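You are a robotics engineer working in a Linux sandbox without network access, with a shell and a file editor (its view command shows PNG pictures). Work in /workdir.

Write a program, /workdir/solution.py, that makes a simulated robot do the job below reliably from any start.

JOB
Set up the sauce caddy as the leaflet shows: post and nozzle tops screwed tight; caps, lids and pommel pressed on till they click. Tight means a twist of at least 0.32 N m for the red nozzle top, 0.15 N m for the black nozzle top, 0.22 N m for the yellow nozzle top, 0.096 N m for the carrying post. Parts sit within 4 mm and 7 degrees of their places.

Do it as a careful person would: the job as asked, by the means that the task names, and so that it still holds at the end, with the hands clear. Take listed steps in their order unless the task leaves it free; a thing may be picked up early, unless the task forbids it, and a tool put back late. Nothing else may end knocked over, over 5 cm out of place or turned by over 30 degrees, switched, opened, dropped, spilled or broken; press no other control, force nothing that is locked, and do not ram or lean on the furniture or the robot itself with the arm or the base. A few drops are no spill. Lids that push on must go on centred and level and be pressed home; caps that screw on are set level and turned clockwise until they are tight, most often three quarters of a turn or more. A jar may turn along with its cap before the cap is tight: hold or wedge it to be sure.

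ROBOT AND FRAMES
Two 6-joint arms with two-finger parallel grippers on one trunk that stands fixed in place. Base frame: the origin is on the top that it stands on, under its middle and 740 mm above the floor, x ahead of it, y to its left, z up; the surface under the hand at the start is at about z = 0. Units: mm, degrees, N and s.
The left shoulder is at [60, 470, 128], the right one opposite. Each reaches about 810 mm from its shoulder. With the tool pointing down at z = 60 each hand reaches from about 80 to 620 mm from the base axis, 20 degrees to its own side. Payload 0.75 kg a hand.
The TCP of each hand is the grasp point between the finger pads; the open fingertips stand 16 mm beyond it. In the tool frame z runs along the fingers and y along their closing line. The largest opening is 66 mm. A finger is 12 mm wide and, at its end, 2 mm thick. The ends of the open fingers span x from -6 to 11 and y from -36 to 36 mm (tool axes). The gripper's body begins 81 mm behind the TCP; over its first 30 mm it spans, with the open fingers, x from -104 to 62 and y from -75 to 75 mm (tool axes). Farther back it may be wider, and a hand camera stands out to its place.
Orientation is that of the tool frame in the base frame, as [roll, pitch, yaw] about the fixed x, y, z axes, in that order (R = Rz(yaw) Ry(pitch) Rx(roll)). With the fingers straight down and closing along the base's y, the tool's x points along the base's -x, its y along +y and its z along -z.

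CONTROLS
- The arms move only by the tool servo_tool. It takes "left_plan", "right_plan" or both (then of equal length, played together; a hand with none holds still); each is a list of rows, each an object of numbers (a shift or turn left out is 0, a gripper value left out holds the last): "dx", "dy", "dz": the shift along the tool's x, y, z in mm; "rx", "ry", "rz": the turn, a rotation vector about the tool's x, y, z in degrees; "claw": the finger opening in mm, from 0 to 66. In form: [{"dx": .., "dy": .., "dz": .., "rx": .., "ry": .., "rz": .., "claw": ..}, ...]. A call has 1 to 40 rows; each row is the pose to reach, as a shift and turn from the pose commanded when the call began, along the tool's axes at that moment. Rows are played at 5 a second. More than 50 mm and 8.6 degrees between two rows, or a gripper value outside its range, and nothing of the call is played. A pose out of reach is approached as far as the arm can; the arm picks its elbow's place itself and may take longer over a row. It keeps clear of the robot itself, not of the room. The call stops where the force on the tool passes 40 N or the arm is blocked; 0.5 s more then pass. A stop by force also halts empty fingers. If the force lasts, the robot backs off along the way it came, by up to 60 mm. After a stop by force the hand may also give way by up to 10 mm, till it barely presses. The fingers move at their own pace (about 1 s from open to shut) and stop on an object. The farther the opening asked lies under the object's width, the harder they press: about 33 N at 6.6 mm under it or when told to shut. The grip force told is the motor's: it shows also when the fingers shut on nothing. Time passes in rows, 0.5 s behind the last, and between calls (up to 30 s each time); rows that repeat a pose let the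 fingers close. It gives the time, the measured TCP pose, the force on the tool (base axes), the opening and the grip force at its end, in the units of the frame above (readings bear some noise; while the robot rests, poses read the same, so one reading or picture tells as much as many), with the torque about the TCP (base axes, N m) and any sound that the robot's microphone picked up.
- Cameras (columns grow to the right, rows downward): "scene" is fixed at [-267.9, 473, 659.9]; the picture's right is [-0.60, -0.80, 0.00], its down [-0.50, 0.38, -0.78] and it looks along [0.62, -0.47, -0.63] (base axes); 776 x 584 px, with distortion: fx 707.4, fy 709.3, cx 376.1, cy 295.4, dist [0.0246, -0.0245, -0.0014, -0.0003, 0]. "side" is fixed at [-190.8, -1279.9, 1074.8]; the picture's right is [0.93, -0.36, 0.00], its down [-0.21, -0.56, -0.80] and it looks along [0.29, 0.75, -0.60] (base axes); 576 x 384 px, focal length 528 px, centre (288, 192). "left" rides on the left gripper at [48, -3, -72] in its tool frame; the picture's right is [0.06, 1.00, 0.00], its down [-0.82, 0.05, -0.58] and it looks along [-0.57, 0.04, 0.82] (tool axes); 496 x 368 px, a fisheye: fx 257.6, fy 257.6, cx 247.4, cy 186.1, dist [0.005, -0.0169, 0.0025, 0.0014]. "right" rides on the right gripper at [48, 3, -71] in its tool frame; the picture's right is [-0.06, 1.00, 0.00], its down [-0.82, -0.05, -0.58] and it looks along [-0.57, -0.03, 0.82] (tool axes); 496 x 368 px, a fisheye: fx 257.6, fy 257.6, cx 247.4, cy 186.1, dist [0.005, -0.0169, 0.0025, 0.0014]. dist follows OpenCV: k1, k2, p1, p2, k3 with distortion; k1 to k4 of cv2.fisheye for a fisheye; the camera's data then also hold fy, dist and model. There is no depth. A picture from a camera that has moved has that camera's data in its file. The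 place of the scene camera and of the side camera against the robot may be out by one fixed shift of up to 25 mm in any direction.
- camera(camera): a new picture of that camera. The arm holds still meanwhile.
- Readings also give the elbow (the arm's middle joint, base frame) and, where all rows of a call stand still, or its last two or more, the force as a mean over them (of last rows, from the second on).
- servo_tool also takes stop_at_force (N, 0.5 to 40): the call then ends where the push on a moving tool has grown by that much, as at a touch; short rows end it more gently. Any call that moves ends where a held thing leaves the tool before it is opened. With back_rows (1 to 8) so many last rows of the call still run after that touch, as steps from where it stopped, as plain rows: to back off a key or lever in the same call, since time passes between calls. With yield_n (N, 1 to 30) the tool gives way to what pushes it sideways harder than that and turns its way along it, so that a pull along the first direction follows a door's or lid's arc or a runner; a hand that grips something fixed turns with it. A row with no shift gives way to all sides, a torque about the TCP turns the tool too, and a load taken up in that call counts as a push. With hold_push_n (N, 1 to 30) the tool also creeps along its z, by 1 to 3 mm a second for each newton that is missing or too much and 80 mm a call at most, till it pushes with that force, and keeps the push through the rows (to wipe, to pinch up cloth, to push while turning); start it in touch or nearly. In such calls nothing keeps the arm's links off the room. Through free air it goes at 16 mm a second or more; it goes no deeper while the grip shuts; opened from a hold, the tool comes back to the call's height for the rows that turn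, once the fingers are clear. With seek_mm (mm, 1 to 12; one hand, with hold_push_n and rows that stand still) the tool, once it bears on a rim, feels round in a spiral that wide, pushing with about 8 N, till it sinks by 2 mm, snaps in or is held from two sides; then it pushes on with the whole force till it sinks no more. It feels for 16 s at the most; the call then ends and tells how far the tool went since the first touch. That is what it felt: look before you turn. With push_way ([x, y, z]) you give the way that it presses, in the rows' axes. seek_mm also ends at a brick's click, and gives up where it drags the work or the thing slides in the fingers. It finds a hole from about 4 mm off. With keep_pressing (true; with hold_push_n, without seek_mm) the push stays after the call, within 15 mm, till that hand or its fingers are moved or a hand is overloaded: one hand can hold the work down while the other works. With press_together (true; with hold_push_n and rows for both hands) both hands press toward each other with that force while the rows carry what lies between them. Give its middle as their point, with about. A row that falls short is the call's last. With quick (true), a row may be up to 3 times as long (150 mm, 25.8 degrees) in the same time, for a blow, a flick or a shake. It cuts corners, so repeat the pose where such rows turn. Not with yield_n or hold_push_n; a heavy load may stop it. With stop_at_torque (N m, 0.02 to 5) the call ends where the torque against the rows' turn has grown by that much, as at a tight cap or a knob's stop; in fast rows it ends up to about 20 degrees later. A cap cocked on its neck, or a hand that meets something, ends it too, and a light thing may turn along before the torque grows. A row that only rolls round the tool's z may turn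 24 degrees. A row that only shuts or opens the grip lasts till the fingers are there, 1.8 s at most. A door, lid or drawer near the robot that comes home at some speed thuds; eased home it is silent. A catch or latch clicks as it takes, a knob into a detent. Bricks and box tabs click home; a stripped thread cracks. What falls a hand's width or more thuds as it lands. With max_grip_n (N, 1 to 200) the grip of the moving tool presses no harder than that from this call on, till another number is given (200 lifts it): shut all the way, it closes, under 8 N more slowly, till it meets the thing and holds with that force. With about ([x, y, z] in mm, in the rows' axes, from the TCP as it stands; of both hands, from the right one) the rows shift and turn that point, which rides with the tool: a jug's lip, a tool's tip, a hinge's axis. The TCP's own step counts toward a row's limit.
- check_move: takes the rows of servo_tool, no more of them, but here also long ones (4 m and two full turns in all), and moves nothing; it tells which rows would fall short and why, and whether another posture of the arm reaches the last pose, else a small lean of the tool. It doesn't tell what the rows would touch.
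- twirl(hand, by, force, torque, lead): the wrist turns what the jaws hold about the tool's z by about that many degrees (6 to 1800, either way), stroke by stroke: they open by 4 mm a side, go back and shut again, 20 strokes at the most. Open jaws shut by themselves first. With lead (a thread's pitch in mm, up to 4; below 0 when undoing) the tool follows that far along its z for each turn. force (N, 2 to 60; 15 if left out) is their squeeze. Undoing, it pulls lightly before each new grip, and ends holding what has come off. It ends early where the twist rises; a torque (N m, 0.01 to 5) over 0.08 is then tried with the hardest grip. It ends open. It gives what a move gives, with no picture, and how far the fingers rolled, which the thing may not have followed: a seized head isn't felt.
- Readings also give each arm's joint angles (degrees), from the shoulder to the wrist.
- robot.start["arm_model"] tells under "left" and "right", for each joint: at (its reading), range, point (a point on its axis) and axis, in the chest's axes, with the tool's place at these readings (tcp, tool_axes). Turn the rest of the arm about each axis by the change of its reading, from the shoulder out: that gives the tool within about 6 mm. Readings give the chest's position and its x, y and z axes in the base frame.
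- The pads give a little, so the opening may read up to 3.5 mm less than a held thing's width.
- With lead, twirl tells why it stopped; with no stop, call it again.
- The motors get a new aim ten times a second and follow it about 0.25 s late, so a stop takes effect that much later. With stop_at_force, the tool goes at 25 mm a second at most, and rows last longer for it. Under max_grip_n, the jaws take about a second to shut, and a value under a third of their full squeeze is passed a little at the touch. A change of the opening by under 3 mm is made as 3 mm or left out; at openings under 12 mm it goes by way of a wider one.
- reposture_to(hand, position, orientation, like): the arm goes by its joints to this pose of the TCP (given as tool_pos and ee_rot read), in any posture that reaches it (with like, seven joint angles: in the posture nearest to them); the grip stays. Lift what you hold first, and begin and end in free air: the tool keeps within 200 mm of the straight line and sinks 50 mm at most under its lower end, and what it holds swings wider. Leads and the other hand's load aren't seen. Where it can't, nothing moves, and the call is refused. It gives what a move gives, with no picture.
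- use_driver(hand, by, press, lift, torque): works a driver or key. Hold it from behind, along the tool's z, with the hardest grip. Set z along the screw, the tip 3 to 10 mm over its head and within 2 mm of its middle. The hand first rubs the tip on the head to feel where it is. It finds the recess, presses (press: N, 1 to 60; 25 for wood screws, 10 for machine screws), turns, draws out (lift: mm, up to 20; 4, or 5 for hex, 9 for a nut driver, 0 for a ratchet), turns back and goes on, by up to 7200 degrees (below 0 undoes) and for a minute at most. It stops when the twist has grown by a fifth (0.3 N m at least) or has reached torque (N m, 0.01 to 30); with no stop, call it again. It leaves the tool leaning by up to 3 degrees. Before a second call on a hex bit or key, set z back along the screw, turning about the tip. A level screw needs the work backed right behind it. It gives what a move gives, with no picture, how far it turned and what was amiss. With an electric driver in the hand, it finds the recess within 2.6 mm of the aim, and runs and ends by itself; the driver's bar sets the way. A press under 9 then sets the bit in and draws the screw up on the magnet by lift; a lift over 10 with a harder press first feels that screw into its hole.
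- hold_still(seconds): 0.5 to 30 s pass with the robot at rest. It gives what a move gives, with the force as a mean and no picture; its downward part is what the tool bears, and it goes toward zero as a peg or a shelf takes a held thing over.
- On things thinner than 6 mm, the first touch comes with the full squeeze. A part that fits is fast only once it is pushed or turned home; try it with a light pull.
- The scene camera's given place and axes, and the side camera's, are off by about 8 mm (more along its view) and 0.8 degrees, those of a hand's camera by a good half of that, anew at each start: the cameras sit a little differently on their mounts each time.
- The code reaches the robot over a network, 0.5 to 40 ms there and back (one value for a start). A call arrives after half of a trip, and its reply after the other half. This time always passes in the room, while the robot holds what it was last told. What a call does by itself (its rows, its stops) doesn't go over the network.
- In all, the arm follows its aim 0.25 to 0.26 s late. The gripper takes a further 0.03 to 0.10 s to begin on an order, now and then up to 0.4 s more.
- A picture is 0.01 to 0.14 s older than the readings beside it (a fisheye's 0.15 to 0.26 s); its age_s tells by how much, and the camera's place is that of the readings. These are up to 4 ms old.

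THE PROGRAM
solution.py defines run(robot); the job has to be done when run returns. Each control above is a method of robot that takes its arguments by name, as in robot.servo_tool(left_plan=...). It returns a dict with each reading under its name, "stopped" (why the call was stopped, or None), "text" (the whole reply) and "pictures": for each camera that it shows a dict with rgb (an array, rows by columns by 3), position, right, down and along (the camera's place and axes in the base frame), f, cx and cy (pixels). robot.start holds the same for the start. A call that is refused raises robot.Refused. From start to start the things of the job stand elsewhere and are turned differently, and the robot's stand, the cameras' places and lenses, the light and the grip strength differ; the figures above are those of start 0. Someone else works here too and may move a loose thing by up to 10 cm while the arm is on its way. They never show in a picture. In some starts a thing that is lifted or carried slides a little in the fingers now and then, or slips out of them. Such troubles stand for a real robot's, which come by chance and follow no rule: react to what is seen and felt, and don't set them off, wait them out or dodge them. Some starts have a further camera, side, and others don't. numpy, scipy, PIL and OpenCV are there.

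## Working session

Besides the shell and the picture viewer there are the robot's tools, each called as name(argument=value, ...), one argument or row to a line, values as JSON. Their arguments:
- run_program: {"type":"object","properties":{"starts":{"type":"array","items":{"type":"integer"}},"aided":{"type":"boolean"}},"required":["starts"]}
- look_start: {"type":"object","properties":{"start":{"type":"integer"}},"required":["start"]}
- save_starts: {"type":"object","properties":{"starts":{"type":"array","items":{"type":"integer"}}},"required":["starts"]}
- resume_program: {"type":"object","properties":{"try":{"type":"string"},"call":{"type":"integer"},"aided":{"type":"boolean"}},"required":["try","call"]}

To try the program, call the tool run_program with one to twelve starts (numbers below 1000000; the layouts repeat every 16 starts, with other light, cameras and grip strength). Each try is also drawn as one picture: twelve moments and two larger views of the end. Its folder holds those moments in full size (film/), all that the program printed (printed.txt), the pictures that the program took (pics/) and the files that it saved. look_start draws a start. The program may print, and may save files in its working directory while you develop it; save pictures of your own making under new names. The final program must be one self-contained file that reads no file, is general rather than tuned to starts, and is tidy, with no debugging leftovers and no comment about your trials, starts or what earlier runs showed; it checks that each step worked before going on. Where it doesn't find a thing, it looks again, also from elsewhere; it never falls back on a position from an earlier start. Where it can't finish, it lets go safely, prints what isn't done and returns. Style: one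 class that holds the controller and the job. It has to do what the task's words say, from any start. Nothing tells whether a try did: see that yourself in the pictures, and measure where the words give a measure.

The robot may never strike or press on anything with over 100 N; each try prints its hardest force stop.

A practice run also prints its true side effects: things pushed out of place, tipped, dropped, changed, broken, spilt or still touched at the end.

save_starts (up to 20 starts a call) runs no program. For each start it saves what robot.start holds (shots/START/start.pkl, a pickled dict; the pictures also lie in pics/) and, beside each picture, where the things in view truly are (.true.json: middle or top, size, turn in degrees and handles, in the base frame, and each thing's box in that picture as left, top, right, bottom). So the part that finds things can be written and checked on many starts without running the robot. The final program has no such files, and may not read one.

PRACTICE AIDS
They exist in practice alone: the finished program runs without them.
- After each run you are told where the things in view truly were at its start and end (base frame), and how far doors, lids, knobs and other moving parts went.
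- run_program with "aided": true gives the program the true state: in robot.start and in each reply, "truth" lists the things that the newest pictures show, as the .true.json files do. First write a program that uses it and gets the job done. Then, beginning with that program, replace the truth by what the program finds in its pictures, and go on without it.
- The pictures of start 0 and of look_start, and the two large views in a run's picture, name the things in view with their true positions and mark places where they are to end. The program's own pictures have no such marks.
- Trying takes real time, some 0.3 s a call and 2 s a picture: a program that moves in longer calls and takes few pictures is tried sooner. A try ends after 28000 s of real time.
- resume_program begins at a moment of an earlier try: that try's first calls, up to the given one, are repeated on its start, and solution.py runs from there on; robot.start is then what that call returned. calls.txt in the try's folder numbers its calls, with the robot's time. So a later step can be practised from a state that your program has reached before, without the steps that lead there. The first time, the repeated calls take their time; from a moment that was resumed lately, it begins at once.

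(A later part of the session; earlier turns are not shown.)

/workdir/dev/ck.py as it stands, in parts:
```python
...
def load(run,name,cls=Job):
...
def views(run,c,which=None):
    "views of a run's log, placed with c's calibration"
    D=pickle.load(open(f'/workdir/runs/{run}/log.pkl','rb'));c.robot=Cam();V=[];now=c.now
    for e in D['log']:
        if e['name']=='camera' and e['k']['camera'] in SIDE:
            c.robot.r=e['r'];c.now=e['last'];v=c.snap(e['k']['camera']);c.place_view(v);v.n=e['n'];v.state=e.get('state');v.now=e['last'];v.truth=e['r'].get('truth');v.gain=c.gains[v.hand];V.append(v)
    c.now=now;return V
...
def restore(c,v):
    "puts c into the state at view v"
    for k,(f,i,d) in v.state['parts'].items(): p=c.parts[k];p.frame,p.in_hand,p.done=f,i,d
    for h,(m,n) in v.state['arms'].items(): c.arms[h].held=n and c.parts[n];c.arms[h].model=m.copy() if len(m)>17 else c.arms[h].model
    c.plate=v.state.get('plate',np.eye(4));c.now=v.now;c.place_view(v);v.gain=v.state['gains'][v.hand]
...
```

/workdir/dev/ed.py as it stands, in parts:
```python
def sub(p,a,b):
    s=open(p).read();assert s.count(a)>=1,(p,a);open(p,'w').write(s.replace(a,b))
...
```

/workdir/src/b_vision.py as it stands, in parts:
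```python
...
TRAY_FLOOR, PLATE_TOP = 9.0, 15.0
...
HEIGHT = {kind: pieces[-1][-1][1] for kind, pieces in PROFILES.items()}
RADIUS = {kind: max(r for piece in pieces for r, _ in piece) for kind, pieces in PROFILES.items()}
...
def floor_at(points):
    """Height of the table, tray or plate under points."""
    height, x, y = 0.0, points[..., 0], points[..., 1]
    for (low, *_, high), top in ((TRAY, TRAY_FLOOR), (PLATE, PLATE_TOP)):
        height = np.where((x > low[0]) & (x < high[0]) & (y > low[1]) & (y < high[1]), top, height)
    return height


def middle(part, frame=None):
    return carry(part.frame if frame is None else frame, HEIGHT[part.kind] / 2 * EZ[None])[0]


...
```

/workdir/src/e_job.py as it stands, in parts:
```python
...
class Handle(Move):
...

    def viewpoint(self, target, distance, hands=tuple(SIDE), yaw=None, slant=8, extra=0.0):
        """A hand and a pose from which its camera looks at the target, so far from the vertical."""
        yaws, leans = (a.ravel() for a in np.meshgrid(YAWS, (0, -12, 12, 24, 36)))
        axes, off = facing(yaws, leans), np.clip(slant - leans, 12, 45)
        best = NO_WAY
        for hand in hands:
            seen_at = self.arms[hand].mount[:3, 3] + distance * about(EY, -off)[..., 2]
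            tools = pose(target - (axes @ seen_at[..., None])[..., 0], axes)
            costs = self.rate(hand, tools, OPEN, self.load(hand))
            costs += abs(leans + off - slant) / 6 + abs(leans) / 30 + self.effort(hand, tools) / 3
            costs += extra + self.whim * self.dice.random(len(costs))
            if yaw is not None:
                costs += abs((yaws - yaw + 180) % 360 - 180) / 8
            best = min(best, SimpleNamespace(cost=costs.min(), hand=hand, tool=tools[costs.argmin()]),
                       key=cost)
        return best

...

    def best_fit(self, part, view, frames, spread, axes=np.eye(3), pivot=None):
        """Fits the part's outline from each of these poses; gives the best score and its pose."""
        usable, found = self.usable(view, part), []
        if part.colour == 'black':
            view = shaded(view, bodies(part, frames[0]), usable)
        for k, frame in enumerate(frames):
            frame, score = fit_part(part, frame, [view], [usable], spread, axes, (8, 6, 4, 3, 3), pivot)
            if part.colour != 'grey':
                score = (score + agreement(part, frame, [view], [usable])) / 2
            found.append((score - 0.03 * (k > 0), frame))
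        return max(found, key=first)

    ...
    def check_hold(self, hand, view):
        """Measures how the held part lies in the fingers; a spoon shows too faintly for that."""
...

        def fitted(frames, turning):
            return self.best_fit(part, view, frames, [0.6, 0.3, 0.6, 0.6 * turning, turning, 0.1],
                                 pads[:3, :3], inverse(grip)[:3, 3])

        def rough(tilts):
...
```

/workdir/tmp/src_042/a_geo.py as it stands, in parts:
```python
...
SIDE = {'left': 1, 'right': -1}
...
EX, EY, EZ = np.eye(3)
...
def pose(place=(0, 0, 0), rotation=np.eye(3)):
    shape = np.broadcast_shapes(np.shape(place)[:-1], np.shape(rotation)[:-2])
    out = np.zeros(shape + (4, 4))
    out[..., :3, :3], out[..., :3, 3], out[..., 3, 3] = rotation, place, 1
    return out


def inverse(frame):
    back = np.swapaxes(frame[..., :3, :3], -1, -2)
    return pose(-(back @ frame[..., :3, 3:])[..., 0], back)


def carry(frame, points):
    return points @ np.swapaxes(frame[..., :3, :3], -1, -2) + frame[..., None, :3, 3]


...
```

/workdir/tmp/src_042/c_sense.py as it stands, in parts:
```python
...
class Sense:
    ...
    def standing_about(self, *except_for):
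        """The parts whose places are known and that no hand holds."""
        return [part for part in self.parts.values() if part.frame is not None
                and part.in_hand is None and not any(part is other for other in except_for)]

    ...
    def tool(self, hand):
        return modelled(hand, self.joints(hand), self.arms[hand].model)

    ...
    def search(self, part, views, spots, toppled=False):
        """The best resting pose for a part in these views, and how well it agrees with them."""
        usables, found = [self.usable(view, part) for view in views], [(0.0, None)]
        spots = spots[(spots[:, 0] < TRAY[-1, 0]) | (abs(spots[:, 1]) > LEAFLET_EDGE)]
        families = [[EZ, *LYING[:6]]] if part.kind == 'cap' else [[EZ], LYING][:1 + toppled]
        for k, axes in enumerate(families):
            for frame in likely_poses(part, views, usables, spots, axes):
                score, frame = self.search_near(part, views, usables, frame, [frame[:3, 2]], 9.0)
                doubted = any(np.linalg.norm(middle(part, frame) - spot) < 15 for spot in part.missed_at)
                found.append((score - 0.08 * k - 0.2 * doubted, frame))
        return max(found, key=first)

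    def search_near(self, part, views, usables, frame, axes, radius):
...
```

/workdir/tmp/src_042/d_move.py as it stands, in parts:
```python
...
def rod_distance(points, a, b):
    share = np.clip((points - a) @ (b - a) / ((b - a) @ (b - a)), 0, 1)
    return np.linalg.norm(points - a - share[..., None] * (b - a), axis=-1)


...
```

```bash
cd /workdir; cat src/f_steps.py
```

```text
from e_job import *

TIGHT = {'post': 0.096, 'red nozzle': 0.32, 'black nozzle': 0.15, 'yellow nozzle': 0.22}
# How high over the foot of its carrier each kind of part sits, once it is home.
SEAT = {'nozzle': 102, 'cap': 30, 'lid': 35, 'pommel': 158}
# For each kind of part: the heights over its place by which it is let down, the height at which it
# is surely past the rim of that place, and how far off the middle it may be.
ENTRY = {'post': ((16, 8, 3), 8, 2.5), 'bottle': ((33, 20), 23, 2.0), 'nozzle': ((17, 5.5), 8.5, 1.2),
         'cap': ((19, 6), 9, 1.2), 'pot': ((19, 6), 9, 1.5), 'lid': ((14, 3), 6, 1.0),
         'spoon': ((40, 34.5, 29, 24.5, 20), 23, 1.5), 'pommel': ((18, 5), 8, 1.2)}
SPOON_LEANS = [(lean, lean) for lean in range(24, 73, 6)]


def canted(ring, way, angle):
    """The pose of a bottle that is tipped in its ring, over the edge of its foot."""
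    foot = ring - min(2.5, angle / 2.5) * way + RADIUS['bottle'] * np.sin(np.radians(angle)) * EZ
    return pose(foot, about(np.cross(EZ, way), angle))


class Job(Handle):
    # ------------------------------------------------------------ setting parts on their places

    def place_of(self, part):
        if part.carrier is None:
            return carry(self.plate, np.array([part.place]))[0]
        return self.parts[part.carrier].frame[:3, 3] + SEAT[part.kind] * EZ

    def base_of(self, part):
        """The place on the plate over which a part belongs."""
        return self.place_of(part) if part.carrier is None else self.base_of(self.parts[part.carrier])

    def sight(self, part, view):
        """Corrects where, seen from above, a part and those under it stand on the caddy."""
        base, offsets = self.base_of(part), level_grid(4, 1)
        spots = base + (part.frame[2, 3] - base[2]) * EZ + offsets[np.hypot(*offsets[:, :2].T) < 4.2]
        rough = best_trial(part, pose(spots, part.frame[:3, :3]), [view], [self.usable(view, part)])[1]
        score, frame = self.best_fit(part, view, [part.frame, rough], [1, 1, 0.1, 0.01, 0.01, 0.01])
        if score > 0.5 and level_distance(frame[:3, 3], base) < 5.5:
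            shift = pose((frame - part.frame)[:3, 3] * [1, 1, 0])
            for other in self.standing_about():
                if other is part or other.placed and level_distance(middle(other), frame[:3, 3]) < 15:
                    other.frame = shift @ other.frame
        return score

    def lookout(self, hand, part, over):
        """A pose near over from which fingers and held part leave the carrier in plain view."""
        arm, carrier = self.arms[hand], self.parts[part.carrier]
        shifts = (level_grid(75, 25) + np.array([0, 20, 45, 75, 110])[:, None, None] * EZ).reshape(-1, 3)
        tools = pose(shifts) @ over
        view = SimpleNamespace(**{**vars(arm.view), 'camera': arm.mount})
        free = 1 - silhouette(view, finger_bodies(self.gap(hand)) + bodies(part, part.in_hand), 6)
        free[:25] = free[-25:] = free[:, :60] = free[:, -60:] = 0
        points = carry(inverse(tools) @ carrier.frame, skin(carrier.kind, 20, 3))
        hidden = 1 - sample(free, project(view, points)).mean(1)
        costs = 25 * hidden + np.linalg.norm(shifts, axis=1) / 25
        return tools[(costs + self.rate(hand, tools, self.gap(hand), self.load(hand))).argmin()]

    def size_up(self, hand, part, over):
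        """Measures the held part, and its carrier, and brings the tool to the pose over."""
        carrier = None if part.carrier == 'post' else self.parts.get(part.carrier)
        self.travel(hand, over if carrier is None else self.lookout(hand, part, over))
        view = self.look(hand)
        self.check_hold(hand, view)
        if carrier is not None:
            if self.sight(carrier, view) < 0.3:
                raise Trouble(f'the {carrier.name} is not in its place')
            self.travel(hand, over, rest=0)

    def insert(self, part, go_home):
        """Takes a part and lowers it past the rim of its place; go_home does the rest of the way.

        Where it lands on the rim, or does not get home, it is tried next where the opening then
        most likely is. Gives the hand, which still holds the part.
        """
        (hover, *stages), entered, play = ENTRY[part.kind]
        hand, goal = self.fetch(part, self.place_of(part), SPOON_LEANS if part.kind == 'spoon' else LEANS)
        offsets = level_grid(4 * play, play / 3)
        chances = (1 + np.sum(offsets ** 2, axis=1) / (1.3 * play) ** 2) ** -2.5

        def fits(spots):
            return np.exp(-(level_distance(spots[..., None, :], offsets) / play) ** 4)

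        def tool_at(offset):
            return pose(self.place_of(part) + offset, goal[:3, :3]) @ inverse(part.in_hand)

        self.clicked = False
        for _ in range(12):
            self.size_up(hand, part, tool_at((hover + 9) * EZ))
            offset = offsets[(fits(offsets) @ chances).argmax()]
            tool, foot = tool_at(offset), part.in_hand[:3, 3]
            self.settle(hand, raised(tool, hover), foot, within=(0.6, 0.6, 2.5), tries=6)
            spot = offset + self.miss(hand, tool, foot)
            miss = self.lower(hand, tool, stages)
            print('   entered', offset, spot, miss)
            if (miss[2] < entered or self.clicked) and go_home(hand, pose(miss * [1, 1, 0]) @ tool):
                return hand
            chances *= 1 - 0.8 * fits(spot)
            self.slide(hand, raised(tool, hover + 7), rest=1)
        raise Trouble(f'the {part.name} does not go in')

    def in_place(self, part, view, enough):
        """Whether the part shows on its place; one that has clicked on is where its carrier is."""
        return (self.sight(part, view) > enough
                or part.clicked and self.sight(self.parts[part.carrier], view) > enough)

    def come_off(self, hand, part, rise):
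        """Draws the open fingers up off a part on the caddy, and checks that it stays there.

        They first dip a little, which frees a fingertip that has caught in the part's wall.
        """
        tool = self.tool(hand)
        for dip in (6, 10):
            self.slide(hand, raised(tool, -dip), 4, free=False, rest=1)
            self.slide(hand, raised(tool, rise), rest=1)
            if self.in_place(part, self.look(hand), 0.38):
                return
        raise Trouble(f'the {part.name} does not sit in its place')

    def sink(self, hand, tool):
        """Lowers the held part till it bears on its place; tells whether it got there."""
        part = self.arms[hand].held
        heights = {'spoon': [10, 4, -1.5], 'nozzle': [3], 'post': [-1]}.get(part.kind, [-1.5])
        miss = self.lower(hand, tool, heights, 3 if part.name in TIGHT else 6)
        print('   down', miss)
        if part.kind == 'post':
            self.check_hold(hand, self.look(hand))
            print('   foot', (self.tool(hand) @ part.in_hand)[:3, 3] - self.place_of(part))
            if level_distance((self.tool(hand) @ part.in_hand)[:3, 3], self.place_of(part)) > 6:
                return False
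        return miss[2] < ENTRY[part.kind][1] * (1 if part.kind == 'nozzle' else 0.7)

    def stand_in(self, part):
        """Stands a bottle or pot in its ring, or a spoon in its socket."""
        hand = self.insert(part, self.sink)
        axes = (self.tool(hand) @ part.in_hand)[:3, :3]
        self.release(hand, pose(self.place_of(part), swing(axes[:, 2], EZ) @ axes))
        self.refit(part, self.look(hand), 5)
        part.placed = True

    def set_on_thread(self, part):
        hand = self.insert(part, self.sink)
        self.let_go(hand, pose(self.place_of(part) + 5 * EZ * (part.kind == 'nozzle')))
        part.placed = True

    def press(self, hand, tool):
        """Pushes harder and harder toward this pose of the tool; tells whether something clicked."""
        self.slide(hand, raised(tool, 1), 3, free=False)
        for force in (6, 11, 16, 21, 26, 31, 36):
            height = self.miss(hand, tool)[2]
            print('   press', force, self.miss(hand, tool), self.now[hand + '_force'], self.clicked)
            if self.clicked or height < -8:
                break
            self.bear(hand, raised(tool, height), -force * EZ, rest=2)
        return self.clicked

    def press_on(self, part):
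        """Sets a cap, lid or pommel on its carrier and presses it with the fingers round it.

        The pommel may slide through the fingers first; then it is left on its pin.
        """
        hand = self.insert(part, lambda hand, tool: self.press(hand, tool) or part.kind == 'pommel')
        self.let_go(hand, pose(self.place_of(part)))
        part.placed, part.clicked = True, self.clicked
        self.come_off(hand, part, 22)
        if not part.clicked:
            raise Trouble(f'the {part.name} did not click')

    def press_from_above(self, part):
        """Presses a part that sits on its carrier home with the shut fingertips."""
        top = part.frame[:3, 3] + HEIGHT[part.kind] * EZ
        tools = pose(top, facing(*(a.ravel() for a in np.meshgrid(YAWS, (0, 12, -12, 24))))) @ pose(-16.5 * EZ)
        ignore = [other for other in self.standing_about() if level_distance(middle(other), top) < 15]
        costs = {hand: self.rate(hand, tools, 0, ignore=ignore) + self.rate(hand, raised(tools, 25), OPEN)
                 + 30 * np.hypot(*tools[:, :2, 2].T) for hand in SIDE}
        hand = min(SIDE, key=lambda h: costs[h].min())
        tool = tools[costs[hand].argmin()]
        self.travel(hand, raised(tool, 25), claw=OPEN)
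        self.claw(hand, 0, max_grip_n=200)
        self.settle(hand, raised(tool, 9), 16 * EZ, within=(0.8, 0.8, 2))
        self.clicked = False
        part.clicked |= self.press(hand, tool)
        self.slide(hand, raised(tool, 30), claw=OPEN)
        if not part.clicked:
            raise Trouble(f'the {part.name} did not click')

    # ------------------------------------------------------------ screwing

    def around(self, hand, part, height, yaw):
        """Upright tool poses whose pads are at this height of an upright part."""
        return self.within_reach(hand, pose(part.frame[:3, 3] + height * EZ, facing(yaw)) @ pose(-PAD))

    def reach_round(self, part, height):
        """Brings the open hand that has most room for turning to a part; gives that hand."""
        tools = {hand: self.around(hand, part, height, YAWS) for hand in SIDE}
        costs = {hand: np.minimum(self.rate(hand, tools[hand], GRIP_WIDTH[part.kind] + 12, ignore=[part]), 99)
                 + 200 * np.hypot(*tools[hand][:, :2, 2].T) for hand in SIDE}
        hand = min(SIDE, key=lambda h: costs[h].mean() + 2 * self.arms[h].parked)
        tool = tools[hand][(costs[hand] + 2 * self.effort(hand, tools[hand])).argmin()]
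        if np.linalg.norm(self.miss(hand, tool)) > 15:
            self.travel(hand, self.within_reach(hand, raised(tool, 20)), claw=opening_for(part.kind))
        return hand

    def regrip(self, hand, part, height, rolled, squeeze):
        """Opens the fingers a little, rolls them to this angle, and grips the part again.

        Over a bottle they roll higher up, where their thick ends are clear of the post.
        """
        def centred(rise=0):
            return self.around(hand, part, height + rise, heading(-self.tool(hand)[:3, 0]))

        opening = GRIP_WIDTH[part.kind] + 12
        if self.gap(hand) < opening - 6:
            self.bear(hand, centred(), 0 * EZ, claw=opening, rest=2)
        self.slide(hand, centred(20 * (part.kind == 'nozzle')), claw=opening)
        self.roll(hand, rolled - self.rolled(hand), 24)
        self.settle(hand, centred(), within=(0.8, 0.8, 1.8), tries=5)
        if abs(self.claw(hand, 0, max_grip_n=squeeze) - GRIP_WIDTH[part.kind] + 1.5) > 3:
            raise Trouble(f'the {part.name} is not between the fingers')

    def stroke(self, hand, part, height, squeeze, push, torque):
        """Turns a part clockwise as far as the wrist goes; tells whether it ran freely."""
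        self.regrip(hand, part, height, -145, squeeze)
        if push:
            self.bear(hand, self.tool(hand), -push * EZ)
        return self.roll(hand, 145 - self.rolled(hand), 12, stop_at_torque=torque)

    def tighten(self, hand, part, steps):
        """Turns the gripped part on in small steps; tells whether it got tight."""
        twists, wanted = [0.0], 1.25 * TIGHT[part.name] + 0.07
        for _ in range(steps):
            self.roll(hand, 4, 4, rest=3)
            twists.append(self.twist(hand))
            if np.mean(twists[-2:]) > wanted and len(twists) > 2:
                self.roll(hand, 4, 4, rest=3)
                print('   twists', np.round(100 * np.array(twists + [self.twist(hand)])))
                return True
        print('   twists', np.round(100 * np.array(twists)))
        return False

    def screw_post(self, post):
        hand = self.reach_round(post, 115)
        for _ in range(9):
            if not self.stroke(hand, post, 115, 15, 0, 0.1):
                self.regrip(hand, post, 115, min(self.rolled(hand), 40), 200)
                if self.tighten(hand, post, 20):
                    self.claw(hand, opening_for('post'))
                    return
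        raise Trouble('the post does not get tight')

    def wedging(self, hand, nozzle, bottle, ring):
        """The way to cant a bottle, and the grip on its top, that leave most room for turning."""
        inward = unit((shoulder(hand) - self.origin(hand) - ring) * [1, 1, 0])
        grips = pose((SEAT['nozzle'] + 8) * EZ, facing(YAWS)) @ pose(-PAD)
        load, choices = (nozzle, pose(PAD + 8 * EZ, DOWN)), []
        opened = np.minimum(self.rate(hand, pose(ring - 6 * EZ) @ grips, opening_for('nozzle'), load, [bottle]), 25)
        for way in about(EZ, YAWS)[..., 0]:
            costs = np.max([self.rate(hand, canted(ring, way, angle) @ grips, 40, load, [bottle])
                            for angle in (3, 10, 18)] + [opened], axis=0)
            costs = np.max([np.roll(costs, k) for k in range(5)], axis=0) + 0.01 * costs
            choices.append((costs.min() - 3 * way @ inward, way, grips[costs.argmin()]))
        cost, way, grip = min(choices, key=first)
        if np.isinf(cost):
            raise Trouble(f'there is no room to wedge the {bottle.name}')
        return way, grip

    def tighten_wedged(self, hand, nozzle, bottle):
        """Cants the bottle till it jams in its ring, tightens its top, and sets it upright again."""
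        ring = self.place_of(bottle)
        way, grip = self.wedging(hand, nozzle, bottle, ring)
        self.regrip(hand, nozzle, 8, -SIDE[hand] * self.joints_for(hand, pose(ring) @ grip)[5], 200)
        self.slide(hand, canted(ring, way, 11) @ grip, 5, free=False)
        for angle in (12.5, 14.5):
            self.bear(hand, canted(ring, way, angle) @ grip, 4 * way - 4 * EZ, rest=1)
            print('   cant', angle, self.miss(hand, canted(ring, way, angle) @ grip), way)
            tight = self.tighten(hand, nozzle, 7)
            tool = about(np.cross(EZ, way), -angle) @ self.tool(hand)[:3, :3]
            grip = inverse(pose(ring)) @ self.around(hand, nozzle, 8, heading(-tool[:, 0]))
            if tight:
                break
        self.slide(hand, raised(pose(ring) @ grip, 2), 5, free=False)
        self.slide(hand, raised(pose(ring) @ grip, -1), 3, free=False)
        return tight

    def screw_nozzle(self, nozzle):
        """Runs a top down under a push that keeps its bottle still, then tightens it."""
        bottle = self.parts[nozzle.carrier]
        bottle.frame = pose(self.place_of(bottle))
        nozzle.frame = pose(self.place_of(nozzle) + 5 * EZ)
        hand = self.reach_round(nozzle, 8)
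        for count in range(7):
            free = self.stroke(hand, nozzle, 8, 200, 12, 0.15)
            nozzle.frame = pose(self.place_of(nozzle) + max(0, 3 - 2 * count) * EZ)
            if count >= 2 or not free:
                tight = self.tighten_wedged(hand, nozzle, bottle)
                self.bear(hand, self.tool(hand), 0 * EZ, claw=opening_for('nozzle'), rest=3)
                nozzle.frame = pose(self.place_of(nozzle))
                self.come_off(hand, nozzle, 18)
                if tight:
                    return
        raise Trouble(f'the {nozzle.name} does not get tight')

    # ------------------------------------------------------------ the job

    def mount(self, part):
        if part.kind in ('post', 'nozzle'):
            if not part.placed:
                self.set_on_thread(part)
            (self.screw_post if part.kind == 'post' else self.screw_nozzle)(part)
        elif not part.placed:
            (self.stand_in if part.carrier is None else self.press_on)(part)
        elif part.carrier is not None and not part.clicked:
            self.press_from_above(part)
        part.done = True

    def put_back(self, hand):
        """Sets the held post or spoon in its holder again."""
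        part = self.arms[hand].held
        tool = part.frame @ inverse(part.in_hand)
        self.slide(hand, raised(self.tool(hand), 35))
        self.travel(hand, raised(tool, 45))
        for _ in range(5):
            self.settle(hand, raised(tool, 33), part.in_hand[:3, 3], within=(0.7, 0.7, 3))
            if self.lower(hand, tool, range(25, -1, -5))[2] < 9:
                break
        self.release(hand, part.stand)

    def put_aside(self, hand):
        """Sets the held part down on a free spot, lying or standing as it is."""
        part = self.arms[hand].held
        frame = self.tool(hand) @ part.in_hand
        axis = np.sign(frame[2, 2]) * EZ if abs(frame[2, 2]) > 0.5 else unit(frame[:3, 2] * [1, 1, 0])
        axes = about(EZ, YAWS) @ swing(frame[:3, 2], axis) @ frame[:3, :3]
        lowest = (np.vstack(BODIES[part.kind]) @ axes[0, 2]).min()
        tools = np.vstack([pose(spot - lowest * EZ - HEIGHT[part.kind] / 2 * axes[:, :, 2] * [1, 1, 0], axes)
                           for spot in self.free_spots(part, 120 * SIDE[hand], 8)]) @ inverse(part.in_hand)
        costs = self.rate(hand, tools, opening_for(part.kind)) + self.effort(hand, tools)
        self.slide(hand, raised(self.tool(hand), 25))
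        self.set_down(hand, tools[(costs + self.whim * self.dice.random(len(costs))).argmin()])

    def free_hands(self):
        """Leaves both hands empty, open and clear of what they worked on."""
        for hand, arm in self.arms.items():
            if arm.held is not None:
                (self.put_aside if arm.held.stand is None else self.put_back)(hand)
            elif not arm.parked:
                if arm.adrift:
                    self.bear(hand, self.tool(hand), 0 * EZ)
                if self.clearance(hand, self.joints(hand)[None], self.gap(hand))[0] < 4:
                    self.bear(hand, self.tool(hand), 0 * EZ, claw=min(OPEN, self.gap(hand) + 18), rest=3)
                    backs = self.tool(hand) @ pose(np.array([-30 * EZ, -15 * EZ, 30 * EX, 0 * EZ]))
                    self.slide(hand, backs[self.rate(hand, backs, self.gap(hand)).argmin()])

    def recover(self, part):
        """Frees the hands and finds out where the part has got to."""
        self.free_hands()
        if part.frame is not None and part.carrier in (None, *self.done()):
            place = self.place_of(part)
            if level_distance(part.frame[:3, 3], place) < 25:
                last, part.frame, part.placed = part.frame, pose(place + 2 * EZ), True
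                if self.in_place(part, self.look_from(self.viewpoint(middle(part), 170, slant=25)), 0.5):
                    part.frame = raised(part.frame, -2)
                    return
                part.frame, part.placed, part.clicked = last, False, False
        self.find(part)

    def persist(self, step, part, attempts):
        """Does a step on a part; where that goes wrong, again and in other ways."""
        for attempt in range(attempts):
            self.whim = 3.0 * attempt
            try:
                if attempt or part.frame is None or any(arm.held for arm in self.arms.values()):
                    self.recover(part)
                return step(part)
            except (Trouble, ValueError) as trouble:
                print(f'{part.name}: {trouble}')
        with contextlib.suppress(Trouble, ValueError):
            self.free_hands()

    def done(self):
        return [part.name for part in self.parts.values() if part.done]

    def work(self):
        """Does the job, and takes up once more at the end what did not work at first."""
        self.survey()
        *rest, pommel = self.parts.values()
        for part in 2 * rest + [pommel]:
            if part.done or part.carrier not in (None, *self.done()):
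                continue
            if part.kind in ('post', 'bottle'):
                for low in self.parts.values():
                    if low.kind in ('nozzle', 'cap') and not low.placed:
                        self.persist(self.prepare, low, 3)
            self.persist(self.mount, part, 6)

    def finish(self):
        """Takes the hands away; gives the names of the parts that are not on."""
        for attempt in range(3):
            self.whim = 3.0 * attempt
            with contextlib.suppress(Trouble, ValueError):
                self.free_hands()
                for hand, arm in self.arms.items():
                    if not arm.parked:
                        self.park(hand)
                break
        return [part.name for part in self.parts.values() if not part.done]


def run(robot):
    job = Job(robot)
    try:
        job.work()
    except (Trouble, ValueError) as trouble:
        print(f'Cannot go on: {trouble}.')
    missing = job.finish()
    print(f'Not done: {", ".join(missing)}.' if missing else 'The caddy is set up.')
```

```bash
cd /workdir; cat dev/t76.py; cat dev/ed.py; cat dev/wrapper.py | head -120; cat dev/build.py
```

```text
from ck import *
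ims=[]
for a in sys.argv[1:]:
    run,n=a.split(':');n=int(n);c=load(run,'end');v=[v for v in views(run,c) if v.n==n][0];restore(c,v)
    p=c.arms[v.hand].held;old=p.in_hand;s=c.check_hold(v.hand,v);print(old[:3,3],p.in_hand[:3,3],s)
    X=carry(v.tool,PAD[None])[0];us=c.usable(v,p)
    ims+=[zoom(v,X,50,5,bodies(p,v.tool@old),1.5),zoom(v,X,50,5,bodies(p,v.tool@p.in_hand),1.5)]
    w=SimpleNamespace(**{**vars(v),'rgb':np.dstack([us*120,colour_mask(v,p.colour)*255,us*120])});ims.append(zoom(w,X,50,5))
show(ims,3)
def sub(p,a,b):
    s=open(p).read();assert s.count(a)>=1,(p,a);open(p,'w').write(s.replace(a,b))
def between(p,a,b,new):
    s=open(p).read();i=s.index(a);j=s.index(b,i) if b else len(s);open(p,'w').write(s[:i]+new+s[j:])
G,V,S,M,H,J=['/workdir/src/'+f for f in('a_geo.py','b_vision.py','c_sense.py','d_move.py','e_job.py','f_steps.py')]
import sys; sys.path[:0]=['/workdir/src','/workdir/dev']
from f_steps import *
from harness import *
def run(robot):
    whole(Job,robot)
"""src/*.py -> one file with one class"""
import re,sys
files=['a_geo','b_vision','c_sense','d_move','e_job','f_steps']
top,methods=[],[]
for f in files:
    s=open(f'/workdir/src/{f}.py').read()
    s=re.sub(r'^from [a-f]_\w+ import \*\n','',s,flags=re.M)
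    s=re.sub(r"^ *print\('   .*\n",'',s,flags=re.M)
    s=re.sub(r"^ *part\.score = score\n",'',s,flags=re.M)
    m=re.search(r'^class (Sense|Move|Handle|Job)\b.*\n',s,flags=re.M)
    if m:
        rest=s[m.end():]
        e=re.search(r'^def ',rest,flags=re.M)
        tail=rest[e.start():] if e else ''
        top.append(s[:m.start()]);methods.append(rest[:e.start()] if e else rest)
    else: top.append(s)
out='\n\n\n'.join(t.strip('\n') for t in top)
out+='\n\n\nclass Job:\n    """Sees with the hand cameras, leads both arms, and puts the parts on one by one."""\n\n'
out+='\n\n'.join(m.strip('\n') for m in methods)+'\n\n\n'+tail
open(sys.argv[1] if len(sys.argv)>1 else '/workdir/tmp/built.py','w').write(out)
print(len(out.split('\n')),'lines, longest',max(map(len,out.split('\n'))))
```

```bash
cd /workdir; cat dev/ck.py; cat dev/harness.py; cat dev/t28.py
```

```text
import sys,pickle,glob,time;sys.path[:0]=['/workdir/src']
from f_steps import *
from u1 import dots,save,sheet,STUD
np.set_printoptions(suppress=True,linewidth=170,precision=1)
def load(run,name,cls=Job):
    c=cls.__new__(cls);n,d=pickle.load(open(glob.glob(f'/workdir/runs/{run}')[0]+f'/ck_{name}.pkl','rb'));vars(c).update(d)
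    for a,v in dict(plate=np.eye(4),whim=0.,dice=np.random.default_rng(0)).items(): vars(c).setdefault(a,v)
    for p in c.parts.values():
        if p.colour in('steel','pale'): p.colour='grey'
        vars(p).setdefault('missed_at',[])
    for h,a in c.arms.items():
        if len(a.model)==17:
            a.told_mount=a.mount;a.mount=a.fingers[0];a.mount_fits=[0]*5;a.model=np.r_[a.model[:8],np.zeros(42),a.model[14:]]
            for k in range(4): c.calibrate(h)
    return c
class Cam:
    def camera(s,camera): return s.r
def views(run,c,which=None):
    "views of a run's log, placed with c's calibration"
    D=pickle.load(open(f'/workdir/runs/{run}/log.pkl','rb'));c.robot=Cam();V=[];now=c.now
    for e in D['log']:
        if e['name']=='camera' and e['k']['camera'] in SIDE:
            c.robot.r=e['r'];c.now=e['last'];v=c.snap(e['k']['camera']);c.place_view(v);v.n=e['n'];v.state=e.get('state');v.now=e['last'];v.truth=e['r'].get('truth');v.gain=c.gains[v.hand];V.append(v)
    c.now=now;return V
def fixt():
    return [lathe((r,top-.01),(r,top))+[x,y,0] for x,y,r,top in FIXTURES]
def draw(v,B,k=1.6,step=5,im=None,col=(255,0,255)):
    return dots(v,np.vstack([outline(v,b,step)[0] for b in B]),k,im,col)
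def show(ims,cols=2): save('/workdir/tmp/a.png',sheet(ims,cols))
def zoom(v,X,half=30,k=8,B=(),step=3):
    u=project(v,np.array(X,float)[None])[0];A=np.array([[k,0,-(u[0]-half)*k],[0,k,-(u[1]-half)*k]])
    im=cv2.warpAffine(v.rgb,A,(int(2*half*k),)*2,flags=cv2.INTER_CUBIC)
    for b in B:
        for p in (project(v,outline(v,b,step)[0])-u+half)*k:
            if abs(p).max()<5000: cv2.circle(im,(int(p[0]*16),int(p[1]*16)),16,(255,0,255),-1,cv2.LINE_AA,4)
    return im

def restore(c,v):
    "puts c into the state at view v"
    for k,(f,i,d) in v.state['parts'].items(): p=c.parts[k];p.frame,p.in_hand,p.done=f,i,d
    for h,(m,n) in v.state['arms'].items(): c.arms[h].held=n and c.parts[n];c.arms[h].model=m.copy() if len(m)>17 else c.arms[h].model
    c.plate=v.state.get('plate',np.eye(4));c.now=v.now;c.place_view(v);v.gain=v.state['gains'][v.hand]
import e_job; e_job.Job=Job
import sys,pickle,time,os,traceback,copy
import numpy as np
np.set_printoptions(suppress=True,linewidth=170,precision=1)
def snapshot(c):
    return dict(parts={k:(p.frame,p.in_hand,p.done) for k,p in c.parts.items()},arms={h:(a.model.copy(),a.held and a.held.name) for h,a in c.arms.items()},gains=dict(c.gains),plate=c.plate,by=[f.name for f in traceback.extract_stack() if '/src/' in f.filename or 'solution' in f.filename])
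def truth(c,*words):
    for e in c.robot.log[::-1]:
        if e['name']=='camera':
            return [(t['name'][:9],np.round(t['centre'],1).tolist(),t['yaw'],t['tilt']) for t in e['r'].get('truth',[]) if any(w in t['name'] for w in words)]
class Spy:
    "robot wrapper that logs"
    def __init__(s,r,n=0): s.r=r;s.start=r.start;s.Refused=r.Refused;s.log=[];s.n=n;s.c=None
    def __getattr__(s,name):
        f=getattr(s.r,name)
        def g(**k):
            r=f(**k);s.n+=1
            s.log.append(dict(n=s.n,name=name,k=k,r=r,last=s.c.now if s.c is not None and name=='camera' else None,state=snapshot(s.c) if s.c is not None and name=='camera' else None))
            t=[l for l in r['text'].split('\n') if not l.startswith(('left_','right_','chest','clock','stops so')) and 'joints allow' not in l] if name!='camera' else []
            if t: print(f'   [{s.n} {name}]',' | '.join(t)[:420])
            return r
        return g
def mark(c,name):
    d={k:v for k,v in vars(c).items() if k!='robot'}
    pickle.dump((c.robot.n,d),open(f'ck_{name}.pkl','wb'));print(f'MARK {name} call {c.robot.n} t={c.now["clock"]}')
def begin(cls,robot,ck=None):
    sys.stdout=open('out.txt','w',buffering=1)
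    s=Spy(robot);c=cls(s);s.c=c
    if ck:
        s.n,d=pickle.load(open(ck,'rb'));P=c.parts;vars(c).update(d);upgrade(c,P)
        for a in c.arms.values(): vars(a).setdefault('way',np.zeros(6));vars(a).setdefault('parked',True);vars(a).setdefault('busy',False)
        if 'left_tool_pos' in robot.start: c.now=robot.start
    return c
def end(c): pickle.dump(dict(start=c.robot.start,log=c.robot.log),open('log.pkl','wb'));mark(c,'end')
def guard(c,f):
    try: f()
    except Exception: traceback.print_exc(file=sys.stdout)
    end(c)
def st(c,h,tag=''):
    M=c.tool(h);print(tag,h[0],'tcp',M[:3,3],'z',(M[:3,2]*57.3).round(1)[:2],'gap',c.gap(h),'grip',c.now[h+'_grip_force'],'F',c.now[h+'_force'],'M',c.now[h+'_moment'],'t',c.now['clock'])
def sideview(c,h,target,dist,yaws,leans,minclear=6):
    "tool pose whose camera has target ~18 deg above its axis"
    import e_job as J
    best=None
    for l in leans:
        for y in yaws:
            R=J.facing(y,l);T=J.pose(np.array(target,float)-R@(c.arms[h].mount[:3,3]+dist*J.unit(np.array([-.25,0,1]))),R)
            q=c.joints_for(h,T)
            if J.joint_room(q)>0 and c.clearance(h,q[None],66)[0]>minclear: print('sideview',y,l);return T

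def short(v):
    from types import SimpleNamespace as N
    if isinstance(v,N): return getattr(v,'name',None) or ('view' if hasattr(v,'rgb') else '{'+' '.join(f'{k}={short(x)}' for k,x in vars(v).items())+'}')
    if isinstance(v,np.ndarray):
        if v.shape==(4,4): return f'<{v[:3,3]} z{(v[:3,2]*57.3).round(1)}>'
        return str(v.round(2)) if v.size<10 else f'arr{v.shape}'
    if isinstance(v,(tuple,list)): return '('+','.join(short(x) for x in v[:6])+')'
    if isinstance(v,float): return f'{v:.2f}'
    return str(v)
def trace(cls,names):
    "subclass that prints calls and results"
    class T(cls): pass
    depth=[0]
    def wrap(n):
        f=getattr(cls,n)
        def g(s,*a,**k):
            pre='  '*depth[0];depth[0]+=1;n0=s.robot.n
            big=n in('take','mount','survey','recover')
            if big: print(pre+f'>{n}',*[short(x) for x in a],f'[{n0}] t={s.now["clock"]}')
            try: r=f(s,*a,**k)
            except Exception as e: print(pre+f'!{n}',*[short(x) for x in a][:1],repr(e),f'[{s.robot.n}]');raise
            finally: depth[0]-=1
            extra=''
            for x in a:
                if hasattr(x,'kind') and n in('refit','inspect','find','sight'): extra=('%.2f '%x.score if n=='refit' else '')+short(x.frame)
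            if n=='check_hold': extra=short(s.arms[a[0]].held.in_hand)
            if n=='look': r_=f'agree {r.agree}'
            else: r_=short(r)
            print(pre+f'{n}',*[short(x) for x in a][:1],'->',r_,extra,f'[{s.robot.n}]')
            return r
        setattr(T,n,g)
    for n in names.split():
        if hasattr(cls,n): wrap(n)
    return T

def upgrade(c,P):
    "old checkpoints -> current part list"
    old=c.parts
    if 'brown pommel' in old:
        old['pommel']=old.pop('brown pommel');old['first spoon'],old['third spoon']=old['third spoon'],old['first spoon']
        for k,p in P.items():
            p.frame=old[k].frame
            if p.place is not None and np.hypot(*(p.frame[:2,3]-p.place[:2]))<6 or p.kind=='nozzle' and p.frame[2,3]>100: p.placed=p.done=True
        c.parts=P
    else:
        for k,p in P.items():
            for a,v in vars(p).items(): vars(old[k]).setdefault(a,v)
            old[k].colour,old[k].place=p.colour,p.place

NAMES='mount take refit check_hold hand_over righting inspect find set_down sight reach_round recover put_aside press_from_above'
def whole(Job,robot,ck=None):
    class X(Job):
        def mount(s,p):
            Job.mount(s,p);mark(s,p.name.replace(' ','_'))
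        def survey(s):
            if ck: return
            Job.survey(s);mark(s,'survey')
            for p in s.parts.values(): print('  ',p.name,short(p.frame))
        def recover(s,p):
            mark(s,f'trouble{s.robot.n}');Job.recover(s,p)
    c=begin(trace(X,NAMES),robot,ck)
    guard(c,lambda:print('LEFT OVER',c.work() or c.finish(),'plate',short(c.plate),heading_(c.plate)))
def heading_(f): return round(float(np.degrees(np.arctan2(f[1,0],f[0,0]))),2)
from t22 import *
E=[]
for run in sys.argv[1:]:
    for c,v,p,t,fresh in holds(run):
        if fresh:
            a=err(v,p,t);s=c.check_hold(v.hand,v);b=err(v,p,t);E.append(b[0])
            if np.linalg.norm(b[0])>2.2 or s<.65 or abs(b[1]-t[1])>2: print(run[4:],v.n,v.hand[0],f'{p.name:14}','prior',a[0],'%.0f'%a[1],'post',b[0],'%.0f'%b[1],'true',t[1],'%.2f'%s)
print(len(E),np.std(E,0))
```

```bash
cd /workdir/dev; export OMP_NUM_THREADS=1 OPENBLAS_NUM_THREADS=1
cat > t77.py <<'E'
from ck import *
for run in sys.argv[1:]:
    c=load(run,'end')
    for v in views(run,c):
        if not v.state: continue
        by=v.state['by']
        if not v.state['arms'][v.hand][1]: continue
        restore(c,v);p=c.arms[v.hand].held
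        if p.kind in('spoon','post'): continue
        old=p.in_hand;rec=[]
        bf=c.best_fit
        def spy(part,view,frames,*a):
            r=[bf(part,view,[f],*a) for f in frames];rec.append([(s,np.linalg.norm(middle(part,f)-middle(part,v.tool@old))) for s,f in r]);return bf(part,view,frames,*a)
        c.best_fit=spy
        s=c.check_hold(v.hand,v);del c.best_fit
        d=middle(p,p.in_hand)-middle(p,old)
        tr=[t for t in (v.truth or []) if p.colour in t['name'] and p.kind in t['name']]
        if np.linalg.norm(d)>3.5 or s<.55: print(run[9:],v.n,by[-3:-1],p.name,d,'%.2f'%s,' '.join('%.2f/%.0f'%x for r in rec for x in r),flush=True)
E
(python t77.py 043_start3{3,4,5,6,7,8} > ../tmp/o1.txt 2>&1 &  python t77.py 043_start{39,40,41,42,43,44} > ../tmp/o2.txt 2>&1; wait); cat ../tmp/o1.txt ../tmp/o2.txt
```

```text
33 85 ['set_down', 'look'] black cap [-1.6 -0.   4.2] 0.88 0.75/0 0.16/4 0.25/4 0.91/5 0.25/4 0.18/8 0.84/7 0.89/1
33 464 ['size_up', 'look'] yellow cap [-3.7 -0.1  3.5] 0.83 0.80/1 0.27/4 0.16/4 0.72/4 0.23/4 0.16/8 0.86/5 0.89/6
34 501 ['set_down', 'look'] black cap [-5.4  0.   6. ] 0.79 0.39/0 0.73/3 0.13/4 0.39/4 0.57/4 0.82/8 0.81/9 0.75/8
35 86 ['set_down', 'look'] black cap [-1.7 -0.   3.5] 0.90 0.89/1 0.14/4 0.27/4 0.93/4 0.29/4 0.20/8 0.73/4 0.59/10
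35 346 ['size_up', 'look'] black nozzle [-4.  -0.1  0.4] 0.90 0.42/1 0.93/4 0.28/4 0.34/4 0.29/4 0.21/8 0.93/4 0.85/3
36 91 ['set_down', 'look'] black cap [-1.5  0.1  4. ] 0.89 0.79/0 0.15/4 0.27/4 0.92/4 0.27/4 0.20/8 0.79/0 0.77/1
36 114 ['set_down', 'look'] red cap [-6.2 -0.  -2.2] 0.72 0.01/0 0.14/4 0.06/4 0.02/4 0.07/4 -0.02/8 0.75/7 0.83/6
37 48 ['set_down', 'look'] black cap [-2.7  0.   3.7] 0.83 0.65/0 0.18/4 0.19/4 0.86/5 0.21/4 0.14/8 0.81/5 0.68/3
38 80 ['set_down', 'look'] black cap [-0.5 -0.1  4.3] 0.88 0.79/1 0.14/4 0.61/3 0.91/4 0.32/4 0.23/8 0.84/2 0.96/2
39 448 ['set_down', 'look'] black cap [-1.2 -0.   4.1] 0.90 0.79/1 0.13/4 0.27/4 0.93/4 0.26/4 0.20/8 0.66/7 0.82/4
40 184 ['set_down', 'look'] black cap [-1.   0.   4.5] 0.81 0.79/1 0.12/4 0.27/4 0.86/5 0.32/4 0.23/8 0.79/1 0.72/0
42 114 ['set_down', 'look'] red cap [-0.1 -0.  -3.8] 0.97 0.26/0 0.65/4 0.17/4 0.23/4 0.19/4 0.19/8 0.60/3 0.97/4
42 127 ['set_down', 'look'] red cap [-6.  -0.  10.2] 0.82 0.69/1 0.59/3 0.33/4 0.60/5 0.70/4 0.76/8 0.85/12 0.77/13
42 489 ['size_up', 'look'] black cap [-3.8 -0.1 -0.6] 0.89 0.17/0 0.92/4 0.17/4 0.15/4 0.16/4 0.09/8 0.64/6 0.66/6
42 570 ['size_up', 'look'] blue pot [-4.4  0.1 -0.8] 0.79 0.22/0 0.82/4 0.20/4 0.35/5 0.21/4 0.21/8 0.79/5 0.64/7
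43 42 ['set_down', 'look'] yellow cap [-5.   0.3 11.2] 0.76 0.72/0 0.13/4 0.48/3 0.71/4 0.67/4 0.42/8 0.79/12 0.70/12
43 559 ['size_up', 'look'] blue pot [-3.7 -0.2 -0.4] 0.69 0.25/0 0.72/4 0.19/4 0.25/4 0.20/4 0.19/8 0.67/6 0.62/9
44 93 ['set_down', 'look'] red cap [-5.4 -0.2  5.6] 0.80 0.49/1 0.61/3 0.16/4 0.49/5 0.66/4 0.83/8 0.72/11 0.70/10
44 170 ['set_down', 'look'] yellow bottle [-0.8  0.2  4.9] 0.90 0.65/1 0.40/3 0.53/5 0.93/5 0.93/5 0.56/8 0.92/5 0.69/3
44 518 ['size_up', 'look'] green pot [ 3.2  0.1 -2.1] 0.71 0.63/1 0.28/4 0.74/4 0.52/4 0.40/5 0.39/8 0.60/1 0.68/3
44 594 ['size_up', 'look'] orange lid [-0.1  0.  -4.1] 0.95 0.64/2 0.39/4 0.24/4 0.38/4 0.34/4 0.32/8 0.98/4 0.95/3
```

```bash
cd /workdir/dev; export OMP_NUM_THREADS=1 OPENBLAS_NUM_THREADS=1
python - <<'E'
from ed import *
sub(H,'''    def best_fit(self, part, view, frames, spread, axes=np.eye(3), pivot=None):
        """Fits the part's outline from each of these poses; gives the best score and its pose."""
''','''    def best_fit(self, part, view, frames, spread, axes=np.eye(3), pivot=None, doubt=lambda frame: 0):
        """Fits the part's outline from each of these poses; gives the best score and its pose."""
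''')
sub(H,"found.append((score - 0.03 * (k > 0), frame))","found.append((score - 0.03 * (k > 0) - doubt(frame), frame))")
sub(H,'''        def fitted(frames, turning):
            return self.best_fit(part, view, frames, [0.6, 0.3, 0.6, 0.6 * turning, turning, 0.1],
                                 pads[:3, :3], inverse(grip)[:3, 3])
''','''        def doubt(frame):
            """A cap is too small for its distance to show well, so a long slide needs good proof."""
            return 0.025 * (part.kind == 'cap') * np.linalg.norm(middle(part, frame) - middle(part, pads @ grip))

        def fitted(frames, turning):
            return self.best_fit(part, view, frames, [0.6, 0.3, 0.6, 0.6 * turning, turning, 0.1],
                                 pads[:3, :3], inverse(grip)[:3, 3], doubt)
''')
sub(S,'''                doubted = any(np.linalg.norm(middle(part, frame) - spot) < 15 for spot in part.missed_at)
                found.append((score - 0.08 * k - 0.2 * doubted, frame))
''','''                doubted = any(np.linalg.norm(middle(part, frame) - spot) < 15 for spot in part.missed_at)
                among_shadows = part.colour == 'black' and floor_at(middle(part, frame)) == PLATE_TOP
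                found.append((score - 0.08 * k - 0.2 * doubted - 0.15 * among_shadows, frame))
''')
sub(H,'''    def viewpoint(self, target, distance, hands=tuple(SIDE), yaw=None, slant=8, extra=0.0):
''','''    def hidden(self, target, eyes):
        """For each eye, whether some other part stands between it and the target."""
        rays, hidden = np.linspace(target, eyes, 24), np.zeros(len(eyes), bool)
        for part in self.standing_about():
            ends = carry(part.frame, HEIGHT[part.kind] * np.array([0 * EZ, EZ]))
            if rod_distance(target, *ends) > RADIUS[part.kind] + 3:
                hidden |= rod_distance(rays, *ends).min(0) < RADIUS[part.kind] + 3
        return hidden

    def viewpoint(self, target, distance, hands=tuple(SIDE), yaw=None, slant=8, extra=0.0):
''')
sub(H,'''            costs += extra + self.whim * self.dice.random(len(costs))
''','''            costs += slant / 3 * self.hidden(target, (tools @ self.arms[hand].mount)[:, :3, 3])
            costs += extra + self.whim * self.dice.random(len(costs))
''')
E
sed -i 's/def spy(part,view,frames,\*a)/def spy(part,view,frames,*a)/' t77.py
(python t77.py 043_start3{4,6} > ../tmp/o1.txt 2>&1 &  python t77.py 043_start{42,43,44} > ../tmp/o2.txt 2>&1; wait); cat ../tmp/o1.txt ../tmp/o2.txt; cat t32.py; grep -n "inspect\|!" ../runs/043_start39/out.txt | head -30
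```

```text
36 91 ['set_down', 'look'] black cap [-1.5  0.1  4. ] 0.79 0.78/0 0.05/4 0.18/4 0.82/4 0.18/4 -0.00/8 0.78/0 0.74/1
36 114 ['set_down', 'look'] red cap [-6.2 -0.  -2.2] 0.55 0.01/0 0.04/4 -0.04/4 -0.10/4 -0.02/4 -0.22/8 0.58/7 0.67/6
42 114 ['set_down', 'look'] red cap [-0.1 -0.  -3.8] 0.87 0.26/0 0.56/4 0.07/4 0.12/4 0.09/4 -0.01/8 0.53/3 0.87/4
42 489 ['size_up', 'look'] black cap [-3.8 -0.1 -0.6] 0.79 0.17/0 0.82/4 0.06/4 0.04/4 0.05/4 -0.11/8 0.48/6 0.50/6
42 570 ['size_up', 'look'] blue pot [-4.4  0.1 -0.8] 0.79 0.22/0 0.82/4 0.20/4 0.35/5 0.21/4 0.21/8 0.79/5 0.64/7
43 559 ['size_up', 'look'] blue pot [-3.7 -0.2 -0.4] 0.69 0.25/0 0.72/4 0.19/4 0.25/4 0.20/4 0.19/8 0.67/6 0.62/9
44 93 ['set_down', 'look'] red cap [-5.4 -0.2  5.6] 0.60 0.47/1 0.53/3 0.06/4 0.38/5 0.54/4 0.63/8 0.45/11 0.46/10
44 170 ['set_down', 'look'] yellow bottle [-0.8  0.2  4.9] 0.90 0.65/1 0.40/3 0.53/5 0.93/5 0.93/5 0.56/8 0.92/5 0.69/3
44 518 ['size_up', 'look'] green pot [ 3.2  0.1 -2.1] 0.71 0.63/1 0.28/4 0.74/4 0.52/4 0.40/5 0.39/8 0.60/1 0.68/3
44 594 ['size_up', 'look'] orange lid [-0.1  0.  -4.1] 0.95 0.64/2 0.39/4 0.24/4 0.38/4 0.34/4 0.32/8 0.98/4 0.95/3
"calls with true tool pose (model of nearest picture)"
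from ck import *
run=sys.argv[1];a,b=int(sys.argv[2]),int(sys.argv[3])
D=pickle.load(open(f'/workdir/runs/{run}/log.pkl','rb'));st=None
S=np.array([*STUD[int(run.split('start')[1])%16][:2],0]);words=sys.argv[4].split(',') if len(sys.argv)>4 else []
for e in D['log']:
    if e['name']=='camera':
        st=e['state']
        if a<=e['n']<=b: print(e['n'],'cam',[(t['name'][:12],(np.array(t['centre'])-S).round(1).tolist(),t['yaw'],t['tilt']) for t in e['r'].get('truth',[]) if any(w in t['name'] for w in words)],st['by'][-3:-1])
    elif a<=e['n']<=b:
        r=e['r'];k=e['k'];h='left' if 'left_plan' in k or k.get('hand')=='left' else 'right';p=k.get(h+'_plan',[{}])
        T=pose(r[h+'_tool_pos'],Rotation.from_euler('xyz',r[h+'_ee_rot'],degrees=True).as_matrix());q=backward(h,T);m=st['arms'][h][0]
        M=modelled(h,q,m) if len(m)>17 else pose(-m[14:])@forward(h,q+joint_errors(m,q))
        print(e['n'],e['name'][:5],h[0],len(p),'claw',p[0].get('claw'),'pad',carry(M,PAD[None])[0],'z',(M[:3,2]*57.3).round(),'gap',r[h+'_finger_gap'],'F',r[h+'_force'],'STOP' if r['stopped'] else '',r.get('heard') or '')
23:  !refit yellow cap Trouble('the yellow cap is not where it was') [32]
24:!inspect yellow cap Trouble('the yellow cap is not where it was') [32]
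31:  !refit yellow cap Trouble('the yellow cap is not where it was') [38]
32:!inspect yellow cap Trouble('the yellow cap is not where it was') [38]
39:  !refit yellow cap Trouble('the yellow cap is not where it was') [44]
40:!inspect yellow cap Trouble('the yellow cap is not where it was') [44]
44:inspect black cap -> None <[ 56.9 289.4  15.9] z[47.4 32.2  0. ]> [50]
47:inspect red cap -> None <[-112.3  158.1   17.6] z[ -0.    0.  -57.3]> [52]
65:inspect yellow cap -> None <[173.1 370.7  15.7] z[25.4 51.4 -0. ]> [128]
67:inspect black cap -> None <[ 56.9 289.4  15.9] z[47.4 32.2  0. ]> [128]
69:inspect red cap -> None <[-112.3  158.1   17.6] z[ -0.    0.  -57.3]> [128]
83:inspect yellow cap -> None <[173.1 370.7  15.7] z[25.4 51.4 -0. ]> [144]
85:inspect black cap -> None <[ 56.9 289.4  15.9] z[47.4 32.2  0. ]> [144]
87:inspect red cap -> None <[-112.3  158.1   17.6] z[ -0.    0.  -57.3]> [144]
96:inspect red cap -> None <[-61.3 246.9  15.9] z[-57.3   1.3   0. ]> [158]
105:inspect red cap -> None <[-129.1  217.3   -0. ] z[-0.  -0.  57.3]> [172]
117:inspect yellow cap -> None <[173.1 370.7  15.7] z[25.4 51.4 -0. ]> [188]
119:inspect black cap -> None <[ 56.9 289.4  15.9] z[47.4 32.2  0. ]> [188]
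121:inspect red cap -> None <[-129.1  217.3   -0. ] z[-0.  -0.  57.3]> [188]
183:  inspect yellow cap -> None <[173.1 370.7  15.7] z[25.4 51.4 -0. ]> [390]
192:  inspect yellow cap -> None <[-53.1 314.4  15.9] z[-27.  -50.5   0. ]> [405]
201:  inspect yellow cap -> None <[-12.6 337.5   9. ] z[ 0.   0.  57.3]> [418]
216:  inspect black cap -> None <[ 56.9 289.4  15.9] z[47.4 32.2  0. ]> [437]
225:  inspect black cap -> None <[-132.7   81.9    0.2] z[ 0.   0.  57.3]> [452]
241:  inspect red cap -> None <[-129.1  217.3   -0. ] z[-0.  -0.  57.3]> [476]
```

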